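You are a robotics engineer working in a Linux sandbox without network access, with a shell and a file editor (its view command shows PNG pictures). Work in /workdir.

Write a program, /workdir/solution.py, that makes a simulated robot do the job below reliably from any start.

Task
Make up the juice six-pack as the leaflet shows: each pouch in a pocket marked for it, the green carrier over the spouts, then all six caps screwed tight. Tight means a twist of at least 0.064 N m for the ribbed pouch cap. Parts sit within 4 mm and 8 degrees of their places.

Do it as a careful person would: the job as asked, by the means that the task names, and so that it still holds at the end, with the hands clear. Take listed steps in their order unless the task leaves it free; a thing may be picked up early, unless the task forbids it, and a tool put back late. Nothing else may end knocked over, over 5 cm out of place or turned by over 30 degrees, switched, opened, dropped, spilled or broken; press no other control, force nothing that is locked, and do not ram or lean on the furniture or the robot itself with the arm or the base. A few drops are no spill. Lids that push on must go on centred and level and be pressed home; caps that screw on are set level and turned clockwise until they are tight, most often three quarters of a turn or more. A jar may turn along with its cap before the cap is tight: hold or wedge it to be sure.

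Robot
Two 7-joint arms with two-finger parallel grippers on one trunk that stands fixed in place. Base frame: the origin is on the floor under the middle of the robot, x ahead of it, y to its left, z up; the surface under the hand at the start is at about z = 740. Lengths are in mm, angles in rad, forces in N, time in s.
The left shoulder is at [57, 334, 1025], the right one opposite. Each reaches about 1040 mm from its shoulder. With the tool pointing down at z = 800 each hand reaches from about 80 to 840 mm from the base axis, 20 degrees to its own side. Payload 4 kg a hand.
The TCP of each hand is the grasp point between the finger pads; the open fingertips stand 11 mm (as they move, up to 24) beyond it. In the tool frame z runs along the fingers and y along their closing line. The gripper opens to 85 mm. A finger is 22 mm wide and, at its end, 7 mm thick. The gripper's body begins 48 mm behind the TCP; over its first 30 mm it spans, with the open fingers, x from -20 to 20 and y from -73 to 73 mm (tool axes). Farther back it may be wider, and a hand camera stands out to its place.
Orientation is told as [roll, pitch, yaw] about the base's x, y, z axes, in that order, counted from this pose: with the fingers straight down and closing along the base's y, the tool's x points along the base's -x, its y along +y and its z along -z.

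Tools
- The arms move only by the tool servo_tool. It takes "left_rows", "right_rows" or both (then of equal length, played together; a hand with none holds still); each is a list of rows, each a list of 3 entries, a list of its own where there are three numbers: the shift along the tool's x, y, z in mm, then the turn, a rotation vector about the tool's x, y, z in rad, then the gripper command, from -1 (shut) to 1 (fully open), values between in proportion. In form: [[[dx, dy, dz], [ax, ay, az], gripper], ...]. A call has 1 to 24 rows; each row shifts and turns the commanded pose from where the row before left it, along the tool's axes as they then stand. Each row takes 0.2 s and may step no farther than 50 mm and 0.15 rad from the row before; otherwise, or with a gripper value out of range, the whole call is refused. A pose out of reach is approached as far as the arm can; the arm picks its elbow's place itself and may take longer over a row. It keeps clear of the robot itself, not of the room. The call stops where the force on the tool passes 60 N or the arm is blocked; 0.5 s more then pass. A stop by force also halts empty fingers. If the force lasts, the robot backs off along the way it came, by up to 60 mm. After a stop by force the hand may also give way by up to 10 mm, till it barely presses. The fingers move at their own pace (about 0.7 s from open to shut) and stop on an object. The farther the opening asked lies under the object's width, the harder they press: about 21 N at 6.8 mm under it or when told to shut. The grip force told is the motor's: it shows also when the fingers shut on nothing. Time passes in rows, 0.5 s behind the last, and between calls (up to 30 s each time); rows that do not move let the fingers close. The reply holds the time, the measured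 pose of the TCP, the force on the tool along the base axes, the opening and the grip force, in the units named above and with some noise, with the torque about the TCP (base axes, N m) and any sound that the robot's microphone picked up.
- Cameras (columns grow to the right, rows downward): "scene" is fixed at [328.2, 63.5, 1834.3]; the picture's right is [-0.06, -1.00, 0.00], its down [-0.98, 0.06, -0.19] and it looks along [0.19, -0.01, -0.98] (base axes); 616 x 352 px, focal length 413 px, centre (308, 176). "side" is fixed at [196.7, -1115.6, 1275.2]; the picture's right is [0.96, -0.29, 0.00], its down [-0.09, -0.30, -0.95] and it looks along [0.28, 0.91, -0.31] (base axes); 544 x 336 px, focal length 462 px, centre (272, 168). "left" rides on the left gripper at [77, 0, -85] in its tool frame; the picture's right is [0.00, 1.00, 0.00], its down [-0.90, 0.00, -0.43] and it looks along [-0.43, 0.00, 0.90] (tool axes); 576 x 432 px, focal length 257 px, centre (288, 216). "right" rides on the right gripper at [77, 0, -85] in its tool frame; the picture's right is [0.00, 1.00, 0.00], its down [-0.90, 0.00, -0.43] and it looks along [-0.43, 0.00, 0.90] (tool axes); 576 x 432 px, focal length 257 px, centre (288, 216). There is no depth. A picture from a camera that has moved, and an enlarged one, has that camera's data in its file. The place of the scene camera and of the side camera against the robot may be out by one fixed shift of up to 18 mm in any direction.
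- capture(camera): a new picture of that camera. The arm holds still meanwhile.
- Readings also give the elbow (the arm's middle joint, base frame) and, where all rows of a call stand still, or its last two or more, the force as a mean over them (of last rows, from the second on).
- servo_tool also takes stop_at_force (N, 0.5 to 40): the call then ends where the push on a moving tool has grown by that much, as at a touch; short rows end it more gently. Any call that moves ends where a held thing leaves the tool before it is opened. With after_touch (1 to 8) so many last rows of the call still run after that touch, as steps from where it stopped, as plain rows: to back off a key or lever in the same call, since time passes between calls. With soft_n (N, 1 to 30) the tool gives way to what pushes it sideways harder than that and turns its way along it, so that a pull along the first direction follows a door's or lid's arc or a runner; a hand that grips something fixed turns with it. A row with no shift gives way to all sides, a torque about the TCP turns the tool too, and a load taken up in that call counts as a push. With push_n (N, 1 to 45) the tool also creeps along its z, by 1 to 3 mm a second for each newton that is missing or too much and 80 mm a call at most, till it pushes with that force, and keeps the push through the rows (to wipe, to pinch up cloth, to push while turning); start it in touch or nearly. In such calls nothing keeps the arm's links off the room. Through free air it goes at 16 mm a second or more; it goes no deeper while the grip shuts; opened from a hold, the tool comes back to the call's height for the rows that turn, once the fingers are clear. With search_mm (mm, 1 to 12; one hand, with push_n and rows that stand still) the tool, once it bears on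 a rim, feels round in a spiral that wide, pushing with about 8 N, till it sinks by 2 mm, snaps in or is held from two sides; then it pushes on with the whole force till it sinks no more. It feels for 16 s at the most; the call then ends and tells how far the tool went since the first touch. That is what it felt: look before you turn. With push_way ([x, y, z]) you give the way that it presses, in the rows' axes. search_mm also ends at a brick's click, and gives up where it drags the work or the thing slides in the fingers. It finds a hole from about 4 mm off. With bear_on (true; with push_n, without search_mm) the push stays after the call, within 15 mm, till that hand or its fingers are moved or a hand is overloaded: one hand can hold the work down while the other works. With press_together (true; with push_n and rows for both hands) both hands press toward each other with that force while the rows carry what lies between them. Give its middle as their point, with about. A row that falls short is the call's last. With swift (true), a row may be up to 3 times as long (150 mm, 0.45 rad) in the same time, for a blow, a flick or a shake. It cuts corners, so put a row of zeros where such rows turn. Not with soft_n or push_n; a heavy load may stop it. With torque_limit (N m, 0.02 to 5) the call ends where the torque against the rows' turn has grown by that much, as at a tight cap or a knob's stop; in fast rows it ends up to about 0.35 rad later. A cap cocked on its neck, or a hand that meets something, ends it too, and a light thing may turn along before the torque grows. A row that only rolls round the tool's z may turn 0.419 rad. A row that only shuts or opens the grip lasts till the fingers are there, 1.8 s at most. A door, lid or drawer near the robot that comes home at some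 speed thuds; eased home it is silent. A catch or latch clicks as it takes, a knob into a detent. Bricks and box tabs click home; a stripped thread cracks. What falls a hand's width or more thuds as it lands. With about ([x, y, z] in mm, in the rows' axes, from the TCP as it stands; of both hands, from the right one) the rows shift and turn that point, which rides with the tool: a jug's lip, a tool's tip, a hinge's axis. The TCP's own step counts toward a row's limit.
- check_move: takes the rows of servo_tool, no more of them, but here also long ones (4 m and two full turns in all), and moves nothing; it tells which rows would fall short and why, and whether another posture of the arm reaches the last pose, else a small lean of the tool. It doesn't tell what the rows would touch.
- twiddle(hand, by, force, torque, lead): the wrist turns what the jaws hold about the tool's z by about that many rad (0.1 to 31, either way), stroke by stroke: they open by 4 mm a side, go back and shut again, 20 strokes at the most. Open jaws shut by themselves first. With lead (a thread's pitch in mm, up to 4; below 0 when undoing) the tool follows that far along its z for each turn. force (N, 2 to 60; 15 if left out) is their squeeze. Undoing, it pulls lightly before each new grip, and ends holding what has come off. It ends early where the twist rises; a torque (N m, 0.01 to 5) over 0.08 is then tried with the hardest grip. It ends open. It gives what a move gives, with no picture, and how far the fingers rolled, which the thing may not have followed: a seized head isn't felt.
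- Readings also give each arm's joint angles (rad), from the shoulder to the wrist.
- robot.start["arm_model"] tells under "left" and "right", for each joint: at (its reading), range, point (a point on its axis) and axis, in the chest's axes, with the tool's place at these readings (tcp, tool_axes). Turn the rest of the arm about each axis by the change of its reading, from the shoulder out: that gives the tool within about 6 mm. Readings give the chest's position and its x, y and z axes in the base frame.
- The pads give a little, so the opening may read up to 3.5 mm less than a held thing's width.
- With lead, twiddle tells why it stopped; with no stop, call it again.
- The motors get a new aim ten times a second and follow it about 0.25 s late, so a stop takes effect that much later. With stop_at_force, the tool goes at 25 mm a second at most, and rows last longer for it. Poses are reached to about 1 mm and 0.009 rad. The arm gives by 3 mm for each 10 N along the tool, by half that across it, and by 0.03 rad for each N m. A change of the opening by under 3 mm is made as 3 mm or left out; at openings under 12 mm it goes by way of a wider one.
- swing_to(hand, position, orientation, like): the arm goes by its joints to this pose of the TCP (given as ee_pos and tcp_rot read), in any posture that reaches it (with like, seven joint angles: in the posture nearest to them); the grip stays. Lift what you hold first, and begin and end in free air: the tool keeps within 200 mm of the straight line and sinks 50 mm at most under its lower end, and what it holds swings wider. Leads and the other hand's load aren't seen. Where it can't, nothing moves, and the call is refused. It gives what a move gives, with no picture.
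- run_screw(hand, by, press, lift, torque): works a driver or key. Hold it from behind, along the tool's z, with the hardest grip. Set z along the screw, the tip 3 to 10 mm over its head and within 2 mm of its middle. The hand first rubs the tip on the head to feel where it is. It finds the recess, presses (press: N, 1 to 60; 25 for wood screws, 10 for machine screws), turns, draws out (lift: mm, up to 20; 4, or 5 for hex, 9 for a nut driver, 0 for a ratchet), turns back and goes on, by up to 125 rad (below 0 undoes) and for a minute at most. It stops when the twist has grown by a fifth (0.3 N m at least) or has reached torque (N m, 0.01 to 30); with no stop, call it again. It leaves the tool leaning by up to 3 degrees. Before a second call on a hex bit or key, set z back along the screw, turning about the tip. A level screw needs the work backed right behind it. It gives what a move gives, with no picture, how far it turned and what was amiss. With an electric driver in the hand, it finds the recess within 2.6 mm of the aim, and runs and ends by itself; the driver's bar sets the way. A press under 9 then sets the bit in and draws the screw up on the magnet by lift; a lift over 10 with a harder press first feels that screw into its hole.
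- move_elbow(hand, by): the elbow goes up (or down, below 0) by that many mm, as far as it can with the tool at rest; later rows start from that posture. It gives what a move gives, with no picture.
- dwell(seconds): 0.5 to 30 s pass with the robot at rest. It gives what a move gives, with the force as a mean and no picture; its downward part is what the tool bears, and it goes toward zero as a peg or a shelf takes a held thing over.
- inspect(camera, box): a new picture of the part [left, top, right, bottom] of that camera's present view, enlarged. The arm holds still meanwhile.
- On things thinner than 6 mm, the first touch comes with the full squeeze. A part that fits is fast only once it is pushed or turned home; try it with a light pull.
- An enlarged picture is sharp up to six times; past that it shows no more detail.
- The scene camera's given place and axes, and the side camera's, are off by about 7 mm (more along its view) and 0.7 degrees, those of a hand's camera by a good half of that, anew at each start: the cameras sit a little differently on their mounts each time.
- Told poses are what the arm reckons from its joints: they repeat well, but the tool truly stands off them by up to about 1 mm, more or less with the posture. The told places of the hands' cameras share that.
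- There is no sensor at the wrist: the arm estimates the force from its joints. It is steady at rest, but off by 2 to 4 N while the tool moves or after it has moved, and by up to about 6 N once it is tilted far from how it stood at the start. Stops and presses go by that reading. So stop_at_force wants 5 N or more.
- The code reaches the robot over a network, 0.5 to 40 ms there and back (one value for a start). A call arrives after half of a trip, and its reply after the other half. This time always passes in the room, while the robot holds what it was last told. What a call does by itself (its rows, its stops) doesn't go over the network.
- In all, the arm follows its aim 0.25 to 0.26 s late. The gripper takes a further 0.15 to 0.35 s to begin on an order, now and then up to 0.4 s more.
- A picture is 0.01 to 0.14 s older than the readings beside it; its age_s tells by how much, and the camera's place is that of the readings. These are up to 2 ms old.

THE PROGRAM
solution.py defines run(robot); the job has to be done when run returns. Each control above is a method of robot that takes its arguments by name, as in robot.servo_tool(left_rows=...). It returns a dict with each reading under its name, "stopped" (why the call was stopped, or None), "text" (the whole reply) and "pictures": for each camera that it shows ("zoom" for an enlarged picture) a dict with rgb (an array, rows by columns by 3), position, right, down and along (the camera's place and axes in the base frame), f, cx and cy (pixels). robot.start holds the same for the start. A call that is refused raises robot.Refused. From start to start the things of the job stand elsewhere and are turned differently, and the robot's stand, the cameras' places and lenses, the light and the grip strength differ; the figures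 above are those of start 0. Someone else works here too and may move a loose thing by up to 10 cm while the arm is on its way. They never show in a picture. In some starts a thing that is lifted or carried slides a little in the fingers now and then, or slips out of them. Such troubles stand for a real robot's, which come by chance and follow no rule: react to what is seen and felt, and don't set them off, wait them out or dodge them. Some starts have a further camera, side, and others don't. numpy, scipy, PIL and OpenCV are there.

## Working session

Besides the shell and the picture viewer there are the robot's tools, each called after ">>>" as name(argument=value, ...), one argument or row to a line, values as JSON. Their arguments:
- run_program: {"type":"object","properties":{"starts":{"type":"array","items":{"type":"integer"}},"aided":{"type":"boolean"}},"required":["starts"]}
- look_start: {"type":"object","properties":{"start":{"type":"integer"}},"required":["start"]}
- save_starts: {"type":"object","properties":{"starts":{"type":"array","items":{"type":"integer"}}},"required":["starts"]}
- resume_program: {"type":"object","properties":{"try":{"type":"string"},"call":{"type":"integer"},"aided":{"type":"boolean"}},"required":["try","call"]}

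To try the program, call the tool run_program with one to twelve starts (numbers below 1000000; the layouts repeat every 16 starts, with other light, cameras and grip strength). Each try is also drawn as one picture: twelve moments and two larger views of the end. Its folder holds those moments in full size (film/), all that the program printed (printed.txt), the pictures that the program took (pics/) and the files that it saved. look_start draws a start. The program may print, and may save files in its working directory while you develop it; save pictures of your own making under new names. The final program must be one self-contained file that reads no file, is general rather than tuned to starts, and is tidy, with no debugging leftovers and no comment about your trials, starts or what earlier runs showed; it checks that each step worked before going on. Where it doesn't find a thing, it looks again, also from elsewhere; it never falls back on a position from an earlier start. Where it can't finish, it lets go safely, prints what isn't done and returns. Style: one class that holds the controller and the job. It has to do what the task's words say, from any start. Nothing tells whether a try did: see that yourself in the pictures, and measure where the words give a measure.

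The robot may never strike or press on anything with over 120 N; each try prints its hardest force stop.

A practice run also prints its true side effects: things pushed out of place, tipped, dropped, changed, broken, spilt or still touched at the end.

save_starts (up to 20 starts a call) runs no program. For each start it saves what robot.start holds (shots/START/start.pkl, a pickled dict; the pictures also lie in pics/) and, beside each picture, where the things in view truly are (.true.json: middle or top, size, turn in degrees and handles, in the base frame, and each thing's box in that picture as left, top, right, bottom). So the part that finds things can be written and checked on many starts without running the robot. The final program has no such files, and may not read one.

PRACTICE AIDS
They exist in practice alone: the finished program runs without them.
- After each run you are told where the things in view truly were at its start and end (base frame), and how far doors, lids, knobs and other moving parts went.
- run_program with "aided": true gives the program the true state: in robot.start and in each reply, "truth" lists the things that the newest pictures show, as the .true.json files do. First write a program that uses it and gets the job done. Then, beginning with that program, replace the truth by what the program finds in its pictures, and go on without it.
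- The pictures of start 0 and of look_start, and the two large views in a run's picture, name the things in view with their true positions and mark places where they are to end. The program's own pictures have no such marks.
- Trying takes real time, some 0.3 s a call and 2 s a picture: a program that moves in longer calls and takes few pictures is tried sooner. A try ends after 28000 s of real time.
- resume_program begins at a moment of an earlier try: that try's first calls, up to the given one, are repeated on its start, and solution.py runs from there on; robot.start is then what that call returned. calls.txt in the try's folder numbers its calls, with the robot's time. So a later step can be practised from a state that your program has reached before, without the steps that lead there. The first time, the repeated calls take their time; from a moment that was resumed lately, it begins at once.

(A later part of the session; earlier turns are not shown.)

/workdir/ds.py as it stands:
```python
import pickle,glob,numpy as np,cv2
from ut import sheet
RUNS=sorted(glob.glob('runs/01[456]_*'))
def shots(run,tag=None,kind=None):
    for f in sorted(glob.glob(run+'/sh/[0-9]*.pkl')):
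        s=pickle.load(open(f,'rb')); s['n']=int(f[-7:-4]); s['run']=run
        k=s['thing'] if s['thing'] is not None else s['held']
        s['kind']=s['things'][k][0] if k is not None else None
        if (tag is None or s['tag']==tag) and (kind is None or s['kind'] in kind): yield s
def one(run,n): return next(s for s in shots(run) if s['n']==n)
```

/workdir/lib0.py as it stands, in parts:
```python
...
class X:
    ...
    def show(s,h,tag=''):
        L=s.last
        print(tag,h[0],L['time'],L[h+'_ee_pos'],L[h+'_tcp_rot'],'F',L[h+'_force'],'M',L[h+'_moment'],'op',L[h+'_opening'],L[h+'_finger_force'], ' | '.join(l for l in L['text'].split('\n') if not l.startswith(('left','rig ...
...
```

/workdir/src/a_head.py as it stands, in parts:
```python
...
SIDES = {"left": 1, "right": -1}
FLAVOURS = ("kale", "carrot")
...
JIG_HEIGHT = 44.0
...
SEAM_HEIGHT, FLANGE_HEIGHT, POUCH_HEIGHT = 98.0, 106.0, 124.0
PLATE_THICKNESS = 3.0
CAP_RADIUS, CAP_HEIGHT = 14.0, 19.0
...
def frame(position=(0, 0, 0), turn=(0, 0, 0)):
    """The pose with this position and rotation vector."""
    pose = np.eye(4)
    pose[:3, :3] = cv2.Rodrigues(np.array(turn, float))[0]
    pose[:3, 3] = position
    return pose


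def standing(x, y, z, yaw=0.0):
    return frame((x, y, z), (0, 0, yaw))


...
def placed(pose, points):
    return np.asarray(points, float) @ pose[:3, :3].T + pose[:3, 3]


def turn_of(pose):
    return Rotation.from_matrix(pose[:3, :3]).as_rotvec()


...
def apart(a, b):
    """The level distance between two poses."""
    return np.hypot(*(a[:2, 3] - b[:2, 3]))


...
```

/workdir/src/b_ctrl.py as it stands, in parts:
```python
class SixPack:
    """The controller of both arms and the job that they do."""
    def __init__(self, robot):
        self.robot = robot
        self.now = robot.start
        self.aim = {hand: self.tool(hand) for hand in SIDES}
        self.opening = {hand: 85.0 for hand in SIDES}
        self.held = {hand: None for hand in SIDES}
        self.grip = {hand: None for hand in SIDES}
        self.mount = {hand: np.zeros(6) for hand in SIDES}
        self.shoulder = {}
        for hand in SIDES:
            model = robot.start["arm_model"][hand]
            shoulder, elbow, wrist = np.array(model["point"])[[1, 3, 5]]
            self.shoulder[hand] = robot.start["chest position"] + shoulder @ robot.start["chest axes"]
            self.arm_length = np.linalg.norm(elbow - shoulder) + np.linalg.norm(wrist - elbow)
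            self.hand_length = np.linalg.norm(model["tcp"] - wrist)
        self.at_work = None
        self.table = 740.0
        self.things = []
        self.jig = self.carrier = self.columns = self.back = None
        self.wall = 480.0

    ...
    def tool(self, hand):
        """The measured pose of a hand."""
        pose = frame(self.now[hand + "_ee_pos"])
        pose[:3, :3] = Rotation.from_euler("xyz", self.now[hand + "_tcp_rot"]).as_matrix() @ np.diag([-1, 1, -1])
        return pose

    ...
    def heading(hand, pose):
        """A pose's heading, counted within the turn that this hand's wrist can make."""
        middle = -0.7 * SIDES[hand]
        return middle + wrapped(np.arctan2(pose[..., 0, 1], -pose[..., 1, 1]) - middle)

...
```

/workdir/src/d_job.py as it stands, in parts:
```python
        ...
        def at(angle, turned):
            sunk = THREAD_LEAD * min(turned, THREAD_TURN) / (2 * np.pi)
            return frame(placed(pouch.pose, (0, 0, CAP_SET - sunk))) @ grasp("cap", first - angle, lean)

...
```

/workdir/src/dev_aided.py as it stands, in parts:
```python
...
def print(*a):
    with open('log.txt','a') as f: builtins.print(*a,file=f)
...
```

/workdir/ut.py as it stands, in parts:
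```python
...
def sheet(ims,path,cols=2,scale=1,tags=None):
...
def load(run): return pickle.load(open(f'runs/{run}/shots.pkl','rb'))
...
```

View /workdir/v/a.png

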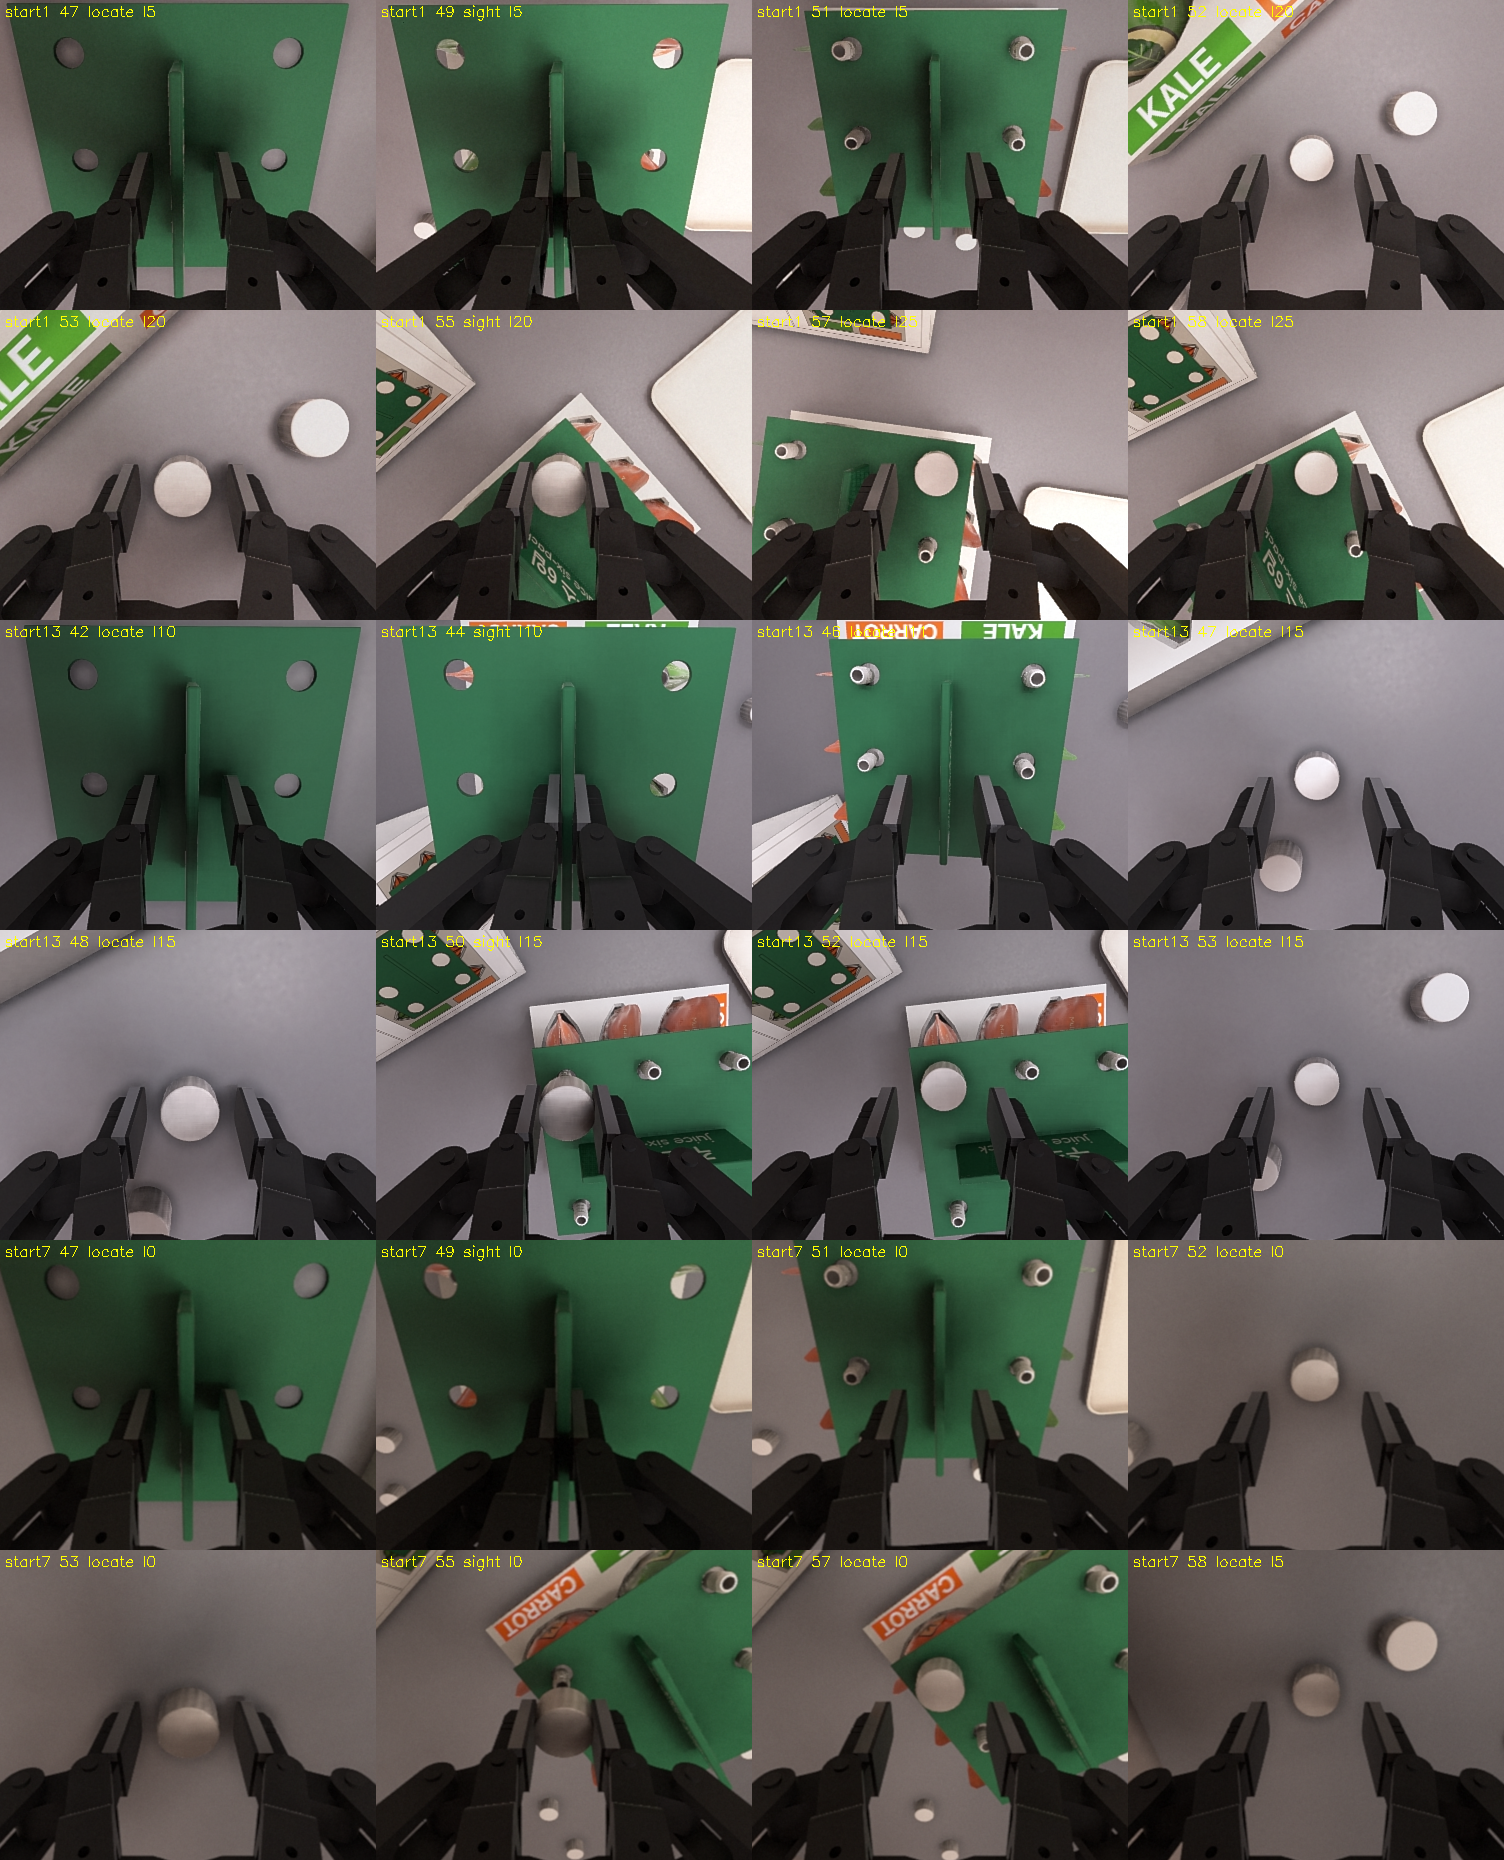

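```bash
cd /workdir && cat > src/a_shapes.py <<'EOF'


# Shapes are arrays of edge points. A row holds the point, the edge's direction (the material lies on
# its left), the colour step into the material (zeros: any) and when it shows: always (0), or only
# while the wall at the edge faces the camera (1) or faces away from it (-1).
BRIGHT, DARK, GREEN, ANY = np.array([[0.58, 0.58, 0.58], [-0.58, -0.58, -0.58], [-0.8, 0.6, 0], [0, 0, 0]])


def edges(points, directions, step, shows):
    return np.column_stack([points, directions, np.tile([*step, shows], (len(points), 1))])


def path(corners, step=ANY, shows=0, spacing=5):
    parts = []
    for a, b in zip(np.array(corners[:-1], float), np.array(corners[1:], float)):
        length = np.linalg.norm(b - a)
        shares = np.linspace(0, 1, max(round(length / spacing), 1) + 2)[1:-1, None]
        parts.append(edges(a + shares * (b - a), np.tile((b - a) / length, (len(shares), 1)), step, shows))
    return np.vstack(parts)


def oblong(middle, half_x, half_y, step=ANY, shows=0):
    corners = [(half_x, half_y, 0), (-half_x, half_y, 0), (-half_x, -half_y, 0), (half_x, -half_y, 0)]
    return path(np.add(corners + corners[:1], middle), step, shows)


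def circle(middle, radius, step=ANY, shows=0, count=32):
    """A disc's rim or, with a radius below zero, a hole's."""
    angles = (np.arange(count) + 0.5) * 2 * np.pi / count
    out = np.column_stack([np.cos(angles), np.sin(angles), 0 * angles])
    return edges(middle + abs(radius) * out, np.sign(radius) * np.cross((0, 0, 1), out), step, shows)


def plate(height, shows):
    holes = [circle(hole + (0, 0, height), -7.25, GREEN, shows, 16) for hole in GRID]
    return np.vstack(holes + [oblong((0, 0, height), 78, 80, GREEN, shows)])


LABELS = np.array([(x, -86, JIG_HEIGHT) for x in (-53, 53)], float)
POCKET = [(44, 0, 0), (30, -13, 0), (12, -21, 0), (-12, -21, 0), (-30, -13, 0), (-44, 0, 0)]
JIG_SHAPE = np.vstack([oblong((0, 0, JIG_HEIGHT), 106, 97, BRIGHT)])
POCKETS_SHAPE = np.vstack([path(np.multiply(POCKET, side) + pocket + (0, 9, JIG_HEIGHT), BRIGHT)
                           for pocket in GRID for side in (1, -1)])
CARRIER_SHAPE = np.vstack([plate(PLATE_THICKNESS, -1), plate(0, 1)])
CAP_SHAPE = np.vstack([circle((0, 0, CAP_HEIGHT), CAP_RADIUS, BRIGHT), circle((0, 0, 0), CAP_RADIUS, ANY, 1)])
FLANGE_SHAPE = circle((0, 0, FLANGE_HEIGHT), 10.5)
SPOUT_SHAPE = np.vstack([circle((0, 0, POUCH_HEIGHT), -3.5, BRIGHT, 0, 20), circle((0, 0, POUCH_HEIGHT), 4.8, BRIGHT, -1, 20)])
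FINGER = [(11, 49.5, -4), (11, 49.5, 11), (11, 42.5, 11), (-11, 42.5, 11), (-11, 42.5, -20)]
FINGERS_SHAPE = np.vstack([path(FINGER, DARK, spacing=2), path(np.multiply(FINGER, (1, -1, 1))[::-1], DARK, spacing=2)])


def hand_hulls(opening):
    """Sets of points in the tool frame whose hulls cover the fingers and the gripper's body."""
    half = opening / 2
    tip = np.sqrt(57.2 ** 2 - (half - 4.9) ** 2) - 32
    pad = [(x, y, z) for x in (-11, 11) for y, z in ((half, tip), (half + 7, tip), (half, tip - 38), (half + 16, tip - 38))]
    links = [(x, y, z) for x in (-17, 17) for y, z in ((half + 2, tip - 38), (half + 26, tip - 44), (7, -72), (70, -72))]
    body = [(x, y, -56) for x in (-20, 20) for y in (0, 38)] + [(20, 0, -75), (20, 38, -75)]
    return [np.multiply(hull, (1, side, 1)) for hull in (pad, links, body) for side in (1, -1)]
EOF
cat > src/c_see.py <<'EOF'

    # ------------------------------------------------------------------ seeing

    def look(self, hand):
        """A new picture from a hand's camera, with the pose at which it was taken."""
        picture = self.robot.capture(camera=hand)["pictures"][hand]
        told = frame(picture["position"])
        told[:3, :3] = Rotation.from_matrix(np.transpose([picture[key] for key in ("right", "down", "along")])).as_matrix()
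        lens = np.array([[picture["f"], 0, picture["cx"] - 0.5], [0, picture["f"], picture["cy"] - 0.5], [0, 0, 1]])
        rgb = cv2.GaussianBlur(np.asarray(picture["rgb"], np.float32), (0, 0), 0.7)
        view = SimpleNamespace(hand=hand, rgb=rgb, told=told, lens=lens, tool=self.tool(hand))
        view.clear = np.zeros(rgb.shape[:2], np.uint8)
        view.clear[3:-3, 3:-3] = 1
        for hull in hand_hulls(self.now[hand + "_opening"]):
            corners = self.pixels(view, placed(view.tool, hull))
            cv2.fillConvexPoly(view.clear, cv2.convexHull(corners.round().astype(np.int32)), 0)
        view.clear = cv2.erode(view.clear, np.ones((5, 5), np.uint8))
        return view

    def camera(self, view):
        return view.told @ self.mount[view.hand]

    def pixels(self, view, points, camera=None):
        rays = placed(np.linalg.inv(self.camera(view) if camera is None else camera), points) @ view.lens.T
        return rays[..., :2] / np.maximum(rays[..., 2:], 5)

    @staticmethod
    def sample(image, pixels):
        maps = np.float32(pixels).reshape(len(pixels), -1, 2)
        return cv2.remap(image, maps, None, cv2.INTER_LINEAR).reshape(pixels.shape[:-1] + image.shape[2:])

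    def colours(self, views, points):
        """The colours of those of these points that the views show."""
        spots = [(view, self.pixels(view, points)) for view in views]
        return np.vstack([self.sample(view.rgb, pixels)[self.sample(view.clear, pixels) > 0] for view, pixels in spots])

    def overhead(self, view, corner, size, scale):
        """The picture laid onto the level plane through corner (x along its rows), and where it is clear."""
        camera = np.linalg.inv(self.camera(view))
        warp = view.lens @ np.column_stack([scale * camera[:3, 0], scale * camera[:3, 1], placed(camera, corner)])
        image, clear = [cv2.warpPerspective(layer, warp, size, flags=cv2.INTER_LINEAR | cv2.WARP_INVERSE_MAP)
                        for layer in (view.rgb, view.clear)]
        depth = warp[2, 0] * np.arange(size[0]) + warp[2, 1] * np.arange(size[1])[:, None] + warp[2, 2]
        return image, (clear > 0) & (depth > 0)

    def match(self, views, shape, middle, half, scale, yaws=(0.0,), count=1):
        """Search round middle for the poses at which a level shape's edges run along those in the views."""
        margin = int(np.hypot(shape[:, 0], shape[:, 1]).max() / scale) + 2
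        size = tuple(2 * (int(side / scale) + margin) + 1 for side in half)
        corner = np.add(middle, (*(-scale * (np.array(size) // 2)), 0))
        field, seen = np.zeros(size[::-1], np.complex64), np.zeros(size[::-1], np.float32)
        for view in views:
            image, clear = self.overhead(view, corner + (0, 0, shape[0, 2]), size, scale)
            slope = cv2.Sobel(image, -1, 1, 0, scale=1 / 8) + 1j * cv2.Sobel(image, -1, 0, 1, scale=1 / 8)
            field += clear * (slope ** 2).sum(axis=2) / ((np.abs(slope) ** 2).sum(axis=2) + 12)
            seen += clear
        field = cv2.GaussianBlur(np.dstack([field.real, field.imag]) / np.maximum(seen, 1)[..., None], (0, 0), 0.6)
        scores = []
        for yaw in yaws:
            spots = (shape[:, :2] @ (1, 1j)) * np.exp(1j * yaw) / scale + margin * (1 + 1j)
            across = -((shape[:, 3:5] @ (1, 1j)) * np.exp(1j * yaw)) ** 2
            template = np.zeros((2 * margin + 1, 2 * margin + 1, 2), np.float32)
            np.add.at(template, (spots.imag.round().astype(int), spots.real.round().astype(int)), np.c_[across.real, across.imag])
            scores.append(cv2.matchTemplate(field, template, cv2.TM_CCORR) / len(shape))
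        score, turn = np.max(scores, axis=0), np.argmax(scores, axis=0)
        found = []
        for _ in range(count):
            row, column = map(int, np.unravel_index(score.argmax(), score.shape))
            position = corner + ((column + margin) * scale, (row + margin) * scale, 0)
            found.append((score[row, column], standing(*position, yaws[turn[row, column]])))
            cv2.circle(score, (column, row), margin, -1.0, -1)
        return found

    def nearest_edges(self, view, shape, pose, camera, reach):
        """For each edge point: its pixel, its normal there, the way to the picture's edge, and whether it shows."""
        points, along = placed(pose, shape[:, :3]), shape[:, 3:6] @ pose[:3, :3].T
        pixels = self.pixels(view, points, camera)
        tangent = self.pixels(view, points + 0.1 * along, camera) - pixels
        tangent /= np.linalg.norm(tangent, axis=1, keepdims=True) + 1e-9
        normal = tangent[:, ::-1] * (1, -1)
        facing = np.einsum("ni,ni->n", np.cross(along, pose[:3, 2]), camera[:3, 3] - points)
        shows = (facing * shape[:, 9] >= 0) & ((self.sample(view.clear, pixels) > 0) | (shape is FINGERS_SHAPE))
        ways = np.arange(-reach - 1, reach + 1.1, 0.5)
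        line = pixels[:, None] + ways[:, None] * normal[:, None]
        profile = sum(self.sample(view.rgb, line + aside * tangent[:, None]) for aside in (-1, 0, 1)) / 3
        slope = profile[:, 2:] - profile[:, :-2]
        signed = np.einsum("nwc,nc->nw", slope, shape[:, 6:9])
        strength = np.where(shape[:, 6:9].any(axis=1)[:, None], signed, np.linalg.norm(slope, axis=2))
        before, peak, after = strength[:, :-2], strength[:, 1:-1], strength[:, 2:]
        merit = peak * ((peak >= before) & (peak > after) & (peak > 2)) * np.exp(-(ways[2:-2] / reach) ** 2)
        best = np.arange(len(shape)), merit.argmax(axis=1)
        finer = 0.25 * (after - before)[best] / np.maximum((2 * peak - before - after)[best], 1e-6)
        return pixels, normal, np.where(merit[best] > 0, ways[2:-2][best[1]] + finer, np.inf), shows

    def fit(self, terms, spread, reaches):
        """Find the values, of about this spread, that bring shapes onto the edges in views.

        terms(values) lists (view, shape, pose, camera). Returns the values and the share of edge points met.
        """
        values, spread = np.zeros(len(spread)), np.maximum(spread, 1e-9)
        for reach in reaches:
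            pixels, normal, way, shows = map(np.concatenate, zip(*[self.nearest_edges(*term, reach) for term in terms(values)]))
            moved = [np.vstack([self.pixels(view, placed(pose, shape[:, :3]), camera)
                                for view, shape, pose, camera in terms(values + nudge)]) for nudge in np.diag(spread) / 100]
            use = shows & np.isfinite(way)
            slopes, step = 100 * ((moved - pixels) * normal).sum(axis=2).T[use], np.zeros(len(spread))
            for width in np.geomspace(reach, 0.2 * reach, 6):
                weighted = slopes.T / (1 + ((way[use] - slopes @ step) / width) ** 2) ** 2
                step = np.linalg.solve(weighted @ slopes + np.eye(len(spread)), weighted @ way[use] - values / spread)
            values = values + step * spread
        return values, (np.abs(way[use] - slopes @ step) < 1).sum() / max(shows.sum(), 12)

    def refine(self, views, shape, pose, shift, turn=(0, 0, 0), reaches=(4, 3, 2)):
        """A shape's pose fitted to the views, free by about this shift and turn, and the share of edges met."""
        def terms(values):
            return [(view, shape, pose @ frame(values[:3], values[3:]), self.camera(view)) for view in views]

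        values, share = self.fit(terms, (*shift, *turn), reaches)
        return pose @ frame(values[:3], values[3:]), share
EOF
sed -i 's/self.mount = {hand: np.zeros(6) for hand in SIDES}/self.mount = {hand: np.eye(4) for hand in SIDES}/' src/b_ctrl.py
cat > vt.py <<'EOF'
from ds import *
import os,sys,time
exec(''.join(open('src/'+f).read() for f in ('a_head.py','a_shapes.py','b_ctrl.py','c_see.py','d_job.py')))
np.set_printoptions(precision=2,suppress=True,linewidth=170)
KINDS={'pouch jig':'jig','pouch carrier':'carrier','ribbed pouch cap':'cap','uncapped kale pouch':'kale','uncapped carrot pouch':'carrot'}
def tpose(t):
    k=KINDS[t['name']]
    return standing(*t['centre'][:2],t['foot_top_z'][0],0 if k=='cap' else np.radians(t['yaw']))
def tthings(s,*kinds): return [tpose(t) for t in s['truth'] if KINDS.get(t['name']) in kinds]
def mk(run):
    S=SixPack(SimpleNamespace(start=pickle.load(open(run+'/sh/start.pkl','rb'))))
    if os.path.exists(run+'/mount.pkl'): S.mount=pickle.load(open(run+'/mount.pkl','rb'))
    return S
def feed(S,s):
    h=s['hand']; S.robot.capture=lambda camera:{'pictures':{h:s['pic']}}
    S.now={h+'_ee_pos':s['tool'][:3,3],h+'_tcp_rot':Rotation.from_matrix(s['tool'][:3,:3]@np.diag([-1,1,-1])).as_euler('xyz'),h+'_opening':s['opening']}
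def view(S,s):
    feed(S,s); v=SixPack.look(S,s['hand']); v.raw=s['pic']['rgb']; return v
def draw(S,v,items,k=2,mask=True):
    im=cv2.resize(v.raw if hasattr(v,'raw') else v.rgb.astype(np.uint8),None,fx=k,fy=k,interpolation=cv2.INTER_CUBIC)
    if mask:
        for c in cv2.findContours(cv2.resize(v.clear,None,fx=k,fy=k,interpolation=cv2.INTER_NEAREST),cv2.RETR_LIST,cv2.CHAIN_APPROX_NONE)[0]: cv2.drawContours(im,[c],-1,(0,255,255),1)
    for shape,pose in items:
        p,n,w,sh=S.nearest_edges(v,shape,pose,S.camera(v),2)
        for q,ww,ss in zip(p,w,sh):
            if ss: cv2.circle(im,tuple(np.round(((q+.5)*k-.5)*16).astype(int).tolist()),12,(0,0,255) if abs(ww)<1 else (255,0,0),-1,cv2.LINE_AA,4)
    return im
def m6(M): return np.r_[M[:3,3],np.degrees(turn_of(M))]
EOF
cat > t1.py <<'EOF'
from vt import *
# reference mounts: jig outline + carrier + caps with the true poses, many views
ims=[]
for run in RUNS:
    if run.endswith('015_start13'): continue
    if os.path.exists(run+'/mount.pkl'): os.remove(run+'/mount.pkl')
    S=mk(run); A=list(shots(run)); out=[]
    for h in SIDES:
        sv=[view(S,s) for s in A[:4] if s['hand']==h]
        x,sh=S.fit(lambda x:[(v,FINGERS_SHAPE,v.tool,v.told@frame(x[:3],x[3:])) for v in sv],[4,4,4,1e-4,1e-4,1e-4],(20,12,6,3,2))
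        S.mount[h]=frame(x[:3],x[3:]); out.append((x[:3].copy(),round(sh,2)))
    print(run[5:],out)
    if len(ims)<6:
        for s in (A[1],A[3],A[14])[:3 if len(ims)==0 else 1]:
            v=view(S,s); ims.append(draw(S,v,[(FINGERS_SHAPE,v.tool)]*(s['tag']=='survey'))[400:,100:1050])
sheet(ims,'v/a.png',2,0.85)
EOF
python3 t1.py
```

```text
014_start1 [(array([ 2.69,  1.45, -5.5 ]), np.float64(0.62)), (array([-1.04,  3.12, -7.85]), np.float64(0.62))]
015_start0 [(array([-1.5 ,  1.42,  6.2 ]), np.float64(0.68)), (array([-1.99, -0.39, -0.02]), np.float64(0.33))]
015_start2 [(array([-3.73, -0.77,  5.13]), np.float64(0.6)), (array([ 3.36, -3.9 ,  3.22]), np.float64(0.47))]
015_start6 [(array([ 1.3 , -0.44,  0.22]), np.float64(0.55)), (array([ 6.43,  1.58, -1.5 ]), np.float64(0.46))]
016_start10 [(array([ 2.48, -2.28,  2.61]), np.float64(0.55)), (array([-0.22,  1.76, -3.03]), np.float64(0.6))]
016_start11 [(array([ 1.4 ,  2.77, -4.03]), np.float64(0.65)), (array([ 4.4 , -1.32,  0.26]), np.float64(0.65))]
016_start12 [(array([-2.72, -0.11,  7.35]), np.float64(0.6)), (array([ 1.78,  3.98, -3.94]), np.float64(0.58))]
016_start13 [(array([-1.29, -0.24, -2.18]), np.float64(0.61)), (array([-1.92, -1.34,  2.19]), np.float64(0.56))]
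016_start14 [(array([-4.68, -3.42, -3.63]), np.float64(0.57)), (array([ 1.61, -1.92, -0.27]), np.float64(0.5))]
016_start15 [(array([-0.35,  0.6 ,  1.31]), np.float64(0.53)), (array([ 1.37, -0.4 ,  5.06]), np.float64(0.5))]
016_start3 [(array([ 1.38,  3.42, -2.11]), np.float64(0.62)), (array([-0.97, -3.8 , -6.78]), np.float64(0.47))]
016_start4 [(array([ 1.13, -2.22,  4.16]), np.float64(0.45)), (array([3.53, 1.09, 0.61]), np.float64(0.62))]
016_start5 [(array([-1.74,  0.94,  3.65]), np.float64(0.57)), (array([-4.09,  0.06,  9.81]), np.float64(0.58))]
016_start7 [(array([0.43, 3.31, 3.47]), np.float64(0.55)), (array([6.14, 0.47, 3.69]), np.float64(0.67))]
016_start8 [(array([-1.2 ,  0.57,  0.69]), np.float64(0.61)), (array([-0.68,  6.54, -0.75]), np.float64(0.62))]
016_start9 [(array([-0.8 , -4.02,  2.54]), np.float64(0.56)), (array([-0.88, -3.33, -1.67]), np.float64(0.48))]
```

View /workdir/v/a.png

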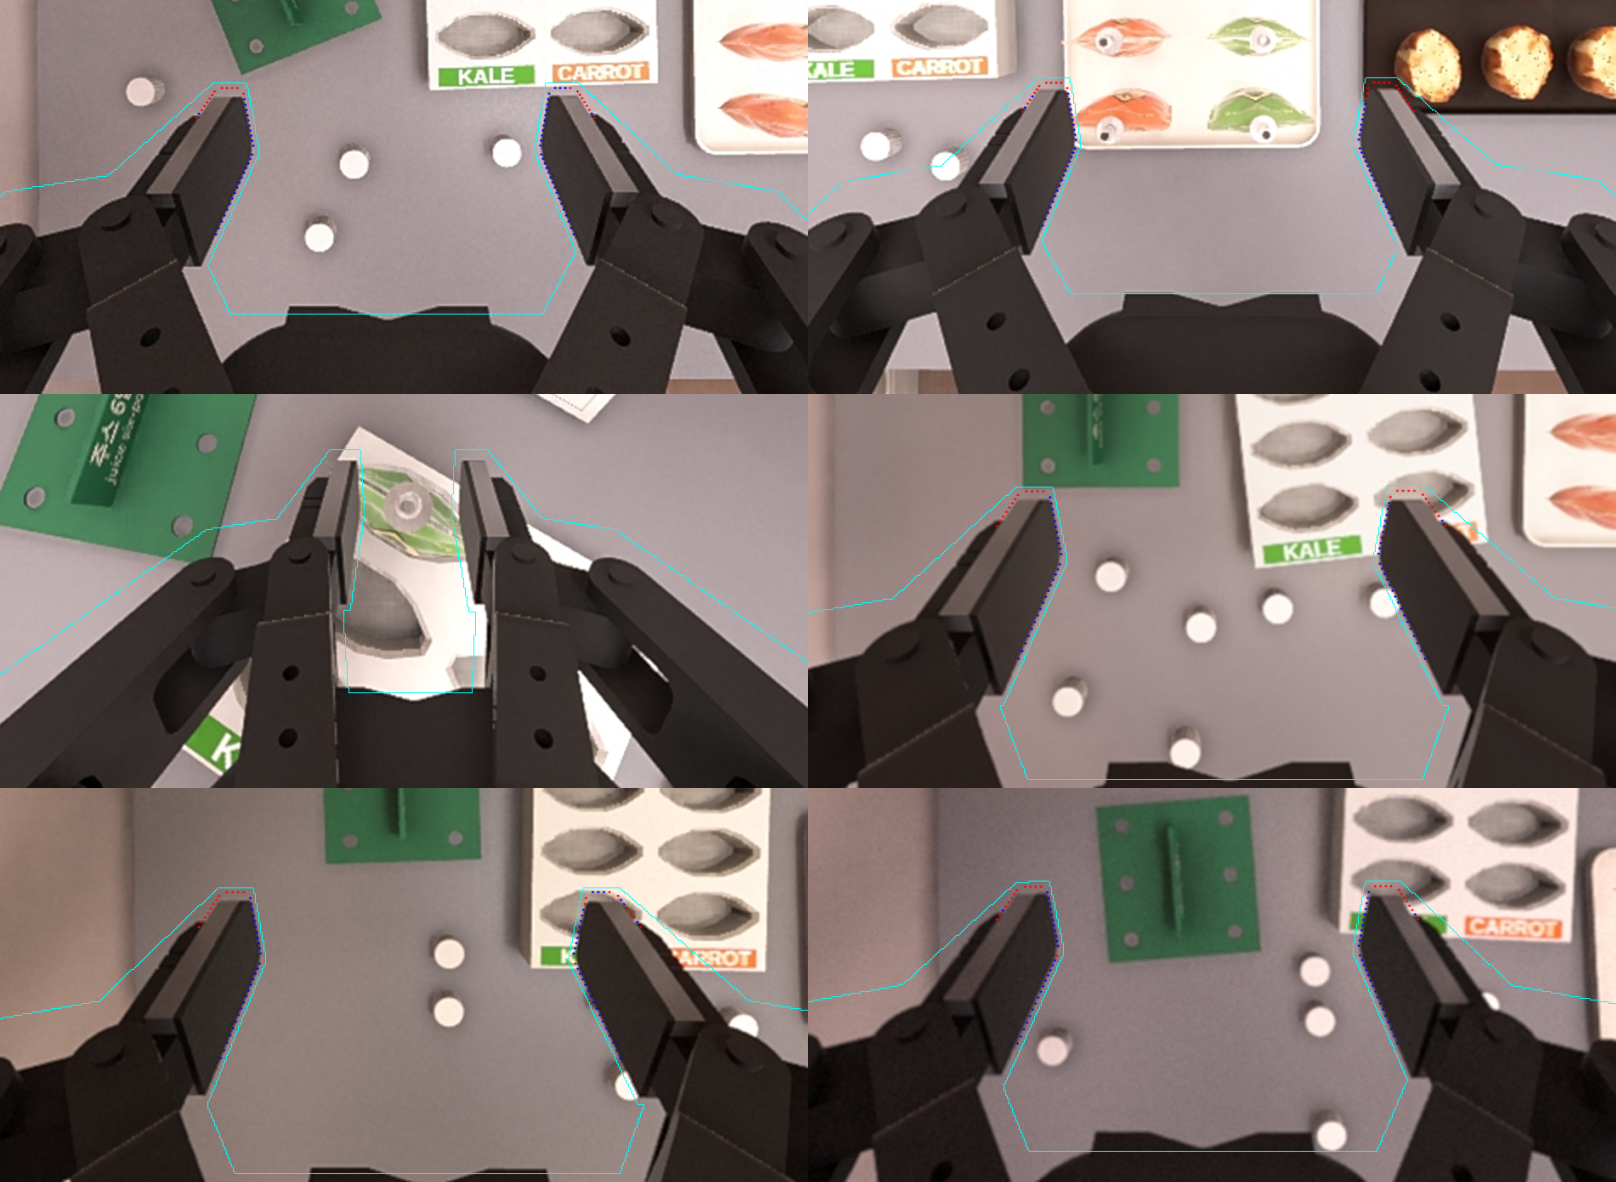

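```bash
cd /workdir && cat > t2.py <<'EOF'
from vt import *
for run in RUNS:
    if run.endswith('015_start13'): continue
    if os.path.exists(run+'/mount.pkl'): os.remove(run+'/mount.pkl')
    S=mk(run); A=list(shots(run)); out=[]
    for h in SIDES:
        sv=[view(S,s) for s in A[:4] if s['hand']==h]
        x,sh=S.fit(lambda x:[(v,FINGERS_SHAPE,v.tool,v.told@frame(x[:3],x[3:])) for v in sv],[4,4,4,1e-4,1e-4,1e-4],(20,12,6,3,2))
        S.mount[h]=M0=frame(x[:3],x[3:])
        B=[s for s in A if s['hand']==h and s['tag'] in('survey','locate')]; V=[view(S,s) for s in B]
        jig=[p for s in A[:4] for p in tthings(s,'jig')][0]; car=[p for s in A[:4] for p in tthings(s,'carrier')][0]
        T=[]
        for s,v in zip(B,V):
            if tthings(s,'jig'): T.append((v,JIG_SHAPE,0))
            if any(apart(p,car)<1 for p in tthings(s,'carrier')): T.append((v,CARRIER_SHAPE,1))
            for p in tthings(s,'cap'):
                if p[2,3]<742: T.append((v,CAP_SHAPE[:32:2],p))
            if s['tag']=='locate' and s['kind'] in FLAVOURS:
                p=min(tthings(s,s['kind']),key=lambda p:apart(p,s['things'][s['thing']][1])); T.append((v,FLANGE_SHAPE,p))
        def terms(x):
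            M=M0@frame(x[:3],x[3:6]); P=[jig@standing(x[6],x[7],0,x[8]),car@standing(x[9],x[10],0,x[11])]; E=frame(x[12:15])
            return [(v,sh,P[k] if isinstance(k,int) else k,E@v.told@M) for v,sh,k in T]
        x,sh=S.fit(terms,[3,3,3,.01,.01,.01,.03,.03,.003,.03,.03,.003,.3,.3,.3],(6,4,3,2))
        S.mount[h]=M0@frame(x[:3],x[3:6]); print(run[5:],h[0],m6(S.mount[h]),x[12:15],round(sh,2))
    pickle.dump(S.mount,open(run+'/mount.pkl','wb'))
EOF
time python3 t2.py
```

```text
014_start1 l [ 3.34  1.64 -6.91  0.22 -0.16  0.27] [ 0.34  0.06 -0.  ] 0.64
014_start1 r [-1.07  1.74 -7.97 -0.48 -0.08 -0.05] [-0.16 -0.28  0.43] 0.93
015_start0 l [-2.67  1.74  4.58  0.39  0.28 -0.25] [-0.17  0.4  -0.47] 0.67
015_start0 r [-4.92  1.79  4.88  0.02  0.05  0.46] [-0.56  0.01 -0.16] 0.84
015_start2 l [-3.36 -1.49  3.62 -0.26 -0.26 -0.12] [ 0.35 -0.41 -0.32] 0.69
015_start2 r [ 2.77 -3.85  1.82 -0.07  0.15  0.01] [ 0.42 -0.42 -0.47] 0.84
015_start6 l [ 0.37 -0.51 -1.97 -0.01  0.24 -0.44] [ 0.55  0.7  -0.11] 0.64
015_start6 r [ 7.56  1.75 -2.53  0.   -0.09  0.2 ] [-0.56 -0.31 -0.39] 0.85
016_start10 l [ 1.33 -2.87  1.11  0.17  0.31  0.06] [-0.73 -0.55  0.12] 0.82
016_start10 r [-0.14  0.75 -5.17 -0.36 -0.1  -0.16] [-0.49  0.17 -0.28] 0.81
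016_start11 l [ 1.31  2.99 -5.66  0.02  0.17  0.09] [-0.26 -0.22  0.13] 0.73
016_start11 r [ 3.69  0.19 -0.67  0.66  0.3  -0.23] [ 0.77  1.06 -0.1 ] 0.9
016_start12 l [-1.91 -0.45  5.38  0.22 -0.01  0.19] [0.1  0.05 0.15] 0.67
016_start12 r [ 2.28  3.02 -4.4  -0.43 -0.23 -0.26] [-0.01  0.   -0.55] 0.89
016_start13 l [-0.94 -0.48 -3.07 -0.31 -0.12 -0.32] [ 0.06  0.1  -0.17] 0.71
016_start13 r [-2.11 -1.3   2.11  0.04 -0.02 -0.13] [-0.2  -0.53  0.13] 0.94
016_start14 l [-6.12 -3.49 -4.62 -0.01  0.44  0.18] [0.5  0.34 0.17] 0.71
016_start14 r [ 1.27 -1.09 -1.2   0.44  0.12 -0.04] [-0.22 -0.28 -0.24] 0.93
016_start15 l [-1.23  1.41  0.61  0.29  0.15  0.01] [ 0.32 -0.19  0.27] 0.77
016_start15 r [ 1.28 -0.72  4.5  -0.3  -0.1   0.08] [ 0.44 -0.16 -0.11] 0.92
016_start3 l [ 0.15  3.05 -2.78  0.07  0.32 -0.  ] [-0.91  0.05  0.14] 0.72
016_start3 r [-3.66 -1.04 -2.    0.1   0.07 -0.27] [-0.64  0.06 -0.  ] 0.93
016_start4 l [ 0.55 -1.24  2.04  0.02 -0.06 -0.85] [0.3  0.17 0.02] 0.74
016_start4 r [ 2.75  0.51  0.72  0.07 -0.12 -0.4 ] [-0.77 -0.32 -0.17] 0.92
016_start5 l [-0.81  1.45  2.65  0.03 -0.   -0.2 ] [ 0.19  0.85 -0.1 ] 0.69
016_start5 r [-3.4   0.19  9.84 -0.05 -0.11  0.25] [ 0.22  0.91 -0.21] 0.83
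016_start7 l [ 0.4   3.08  2.22 -0.13  0.05 -0.  ] [-0.28  0.17  0.17] 0.7
016_start7 r [5.93 0.04 2.8  0.08 0.01 0.04] [-0.76  0.32  0.11] 0.91
016_start8 l [-0.65  0.68 -0.43 -0.3  -0.21  0.01] [ 0.48 -0.16  0.03] 0.65
016_start8 r [-1.45  6.36 -0.63 -0.51  0.44  0.03] [ 0.24 -0.31  0.15] 0.9
016_start9 l [-1.15 -3.92  1.23  0.22  0.02 -0.14] [ 0.04  0.09 -0.02] 0.83
016_start9 r [ 0.67 -0.74 -2.96  0.61 -0.26 -0.32] [ 0.88  0.24 -0.31] 0.75
real	0m19.686s
user	0m18.865s
sys	0m0.868s
```

```bash
cd /workdir && cat > t3.py <<'EOF'
from vt import *
R={}
def add(name,S,v,shape,pose,reach=4,cam=None):
    p,n,w,sh=S.nearest_edges(v,shape,pose,S.camera(v),reach)
    d=np.linalg.norm(placed(pose,shape[:,:3])-S.camera(v)[:3,3],axis=1)
    R.setdefault(name,[]).append(np.where(sh,w,np.nan))
for run in RUNS:
    if run.endswith('015_start13'): continue
    S=mk(run); A=list(shots(run))
    for s in A:
        v=view(S,s)
        if s['tag']=='survey' and s['n'] in(2,4): add('fing',S,v,FINGERS_SHAPE,v.tool,8)
        if s['tag']=='locate':
            k,P,seat=s['things'][s['thing']]
            if seat: continue
            sh={'cap':CAP_SHAPE,'carrier':CARRIER_SHAPE}.get(k,FLANGE_SHAPE)
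            P,_=S.refine([v],sh,P,(2,2,0),(0,0,.02*(k=='carrier')))
            if k!='carrier': P=frame(P[:3,3],(0,0,S.heading(s['hand'],v.tool)))
            add(k if k not in FLAVOURS else 'flange',S,v,sh,P)
            if k in FLAVOURS: add('spout',S,v,SPOUT_SHAPE,P,3)
import warnings; warnings.simplefilter('ignore')
np.set_printoptions(precision=1)
for k,a in R.items():
    a=np.array(a); f=np.where(np.isfinite(a),a,np.nan); m=np.nanmedian(f,0); sd=1.48*np.nanmedian(abs(f-m),0)
    if k=='carrier':
        n=len(m)//2
        for o in(0,n): print('holes',np.nanmedian(m[o:o+96].reshape(6,16),0),'outline',[np.nanmedian(c).round(1) for c in np.array_split(m[o+96:o+n],4)],np.nanmedian(sd[o:o+96]),np.nanmedian(sd[o+96:o+n]))
    else: print(k,'\n',m[::2 if k!='fing' else 1],'\n',sd[::2])
EOF
python3 t3.py
```

```text
fing 
 [-2.8 -0.9  0.8  0.8  0.1  0.6  1.1  3.2  3.8  4.4  5.1  5.1  1.3  1.   0.6  0.3  0.6  0.4  0.5  0.4  0.4  0.5  1.1  1.   0.5  0.4  0.4  0.4  0.3  0.4  0.3  0.2  0.2
  0.3  0.2  0.2  0.4  0.3  0.3  0.9  0.8  0.8  0.9  0.9  0.8  0.8  0.8  0.8  0.6  0.7  0.8  0.7  0.7  1.   1.4  1.6  1.   0.8  0.7  0.7  0.7  0.8  0.8  0.8  1.1  2.5
  4.9  4.9  4.7  4.7  3.7  0.8  0.2  0.1  0.2  0.3 -0.2 -3.4] 
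 [1.1 1.2 1.8 2.  2.2 1.4 3.1 1.6 1.5 1.6 1.6 1.3 0.8 0.8 1.  0.7 1.1 0.8 0.6 0.7 1.2 1.1 1.1 1.1 1.2 1.1 1.2 1.1 1.1 0.9 0.8 0.8 1.  1.2 1.4 3.  1.4 1.5 1.8]
cap 
 [ 0.   0.1  0.4  0.3  0.4  0.2  0.2  0.1  0.2  0.1  0.2  0.3  0.4 -0.5  0.1  0.   0.2  0.1  0.3 -0.3  nan  nan  1.1  1.5  0.7  1.   nan  nan  nan  0.1  0.4  0.7] 
 [0.3 0.2 0.3 0.6 0.4 0.2 0.2 0.2 0.3 0.2 0.2 0.3 0.6 1.  0.2 0.2 1.  0.7 0.8 0.4 nan nan 0.2 1.5 1.3 0.7 nan nan nan 0.2 0.3 0.6]
flange 
 [-0.1 -0.1  0.   0.2  0.1  0.  -0.1 -0.1 -0.2 -0.1  0.   0.1  0.1  0.1 -0.  -0.1] 
 [0.2 0.3 0.5 0.3 0.3 0.3 0.5 1.9 1.6 0.6 0.3 0.2 0.3 0.4 0.2 0.2]
spout 
 [-0.9 -0.7 -0.6  0.1  0.3  0.3  0.2 -0.5 -0.8 -1.1  0.7  0.9 -0.4 -0.7 -0.7 -0.4 -0.7 -0.4  1.2  0.9] 
 [0.9 0.6 0.4 0.6 0.8 0.8 0.6 0.6 0.7 1.  0.  0.  1.  0.9 0.8 1.2 0.7 1.2 0.9 0. ]
holes [-0.   0.1 -0.   0.   0.  -0.1 -0.1  0.  -0.  -0.1  0.1 -0.   0.1 -0.  -0.1 -0. ] outline [np.float64(0.0), np.float64(0.3), np.float64(0.0), np.float64(0.3)] 0.19466703108259528 0.27216828415466854
holes [0.8 0.2 0.5 0.2 0.4 0.6 0.1 0.3 0.6 0.7 0.5 0.4 0.4 0.4 0.8 0.7] outline [np.float64(-0.1), np.float64(nan), np.float64(nan), np.float64(nan)] 0.40898205059886067 0.08653790043904575
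```

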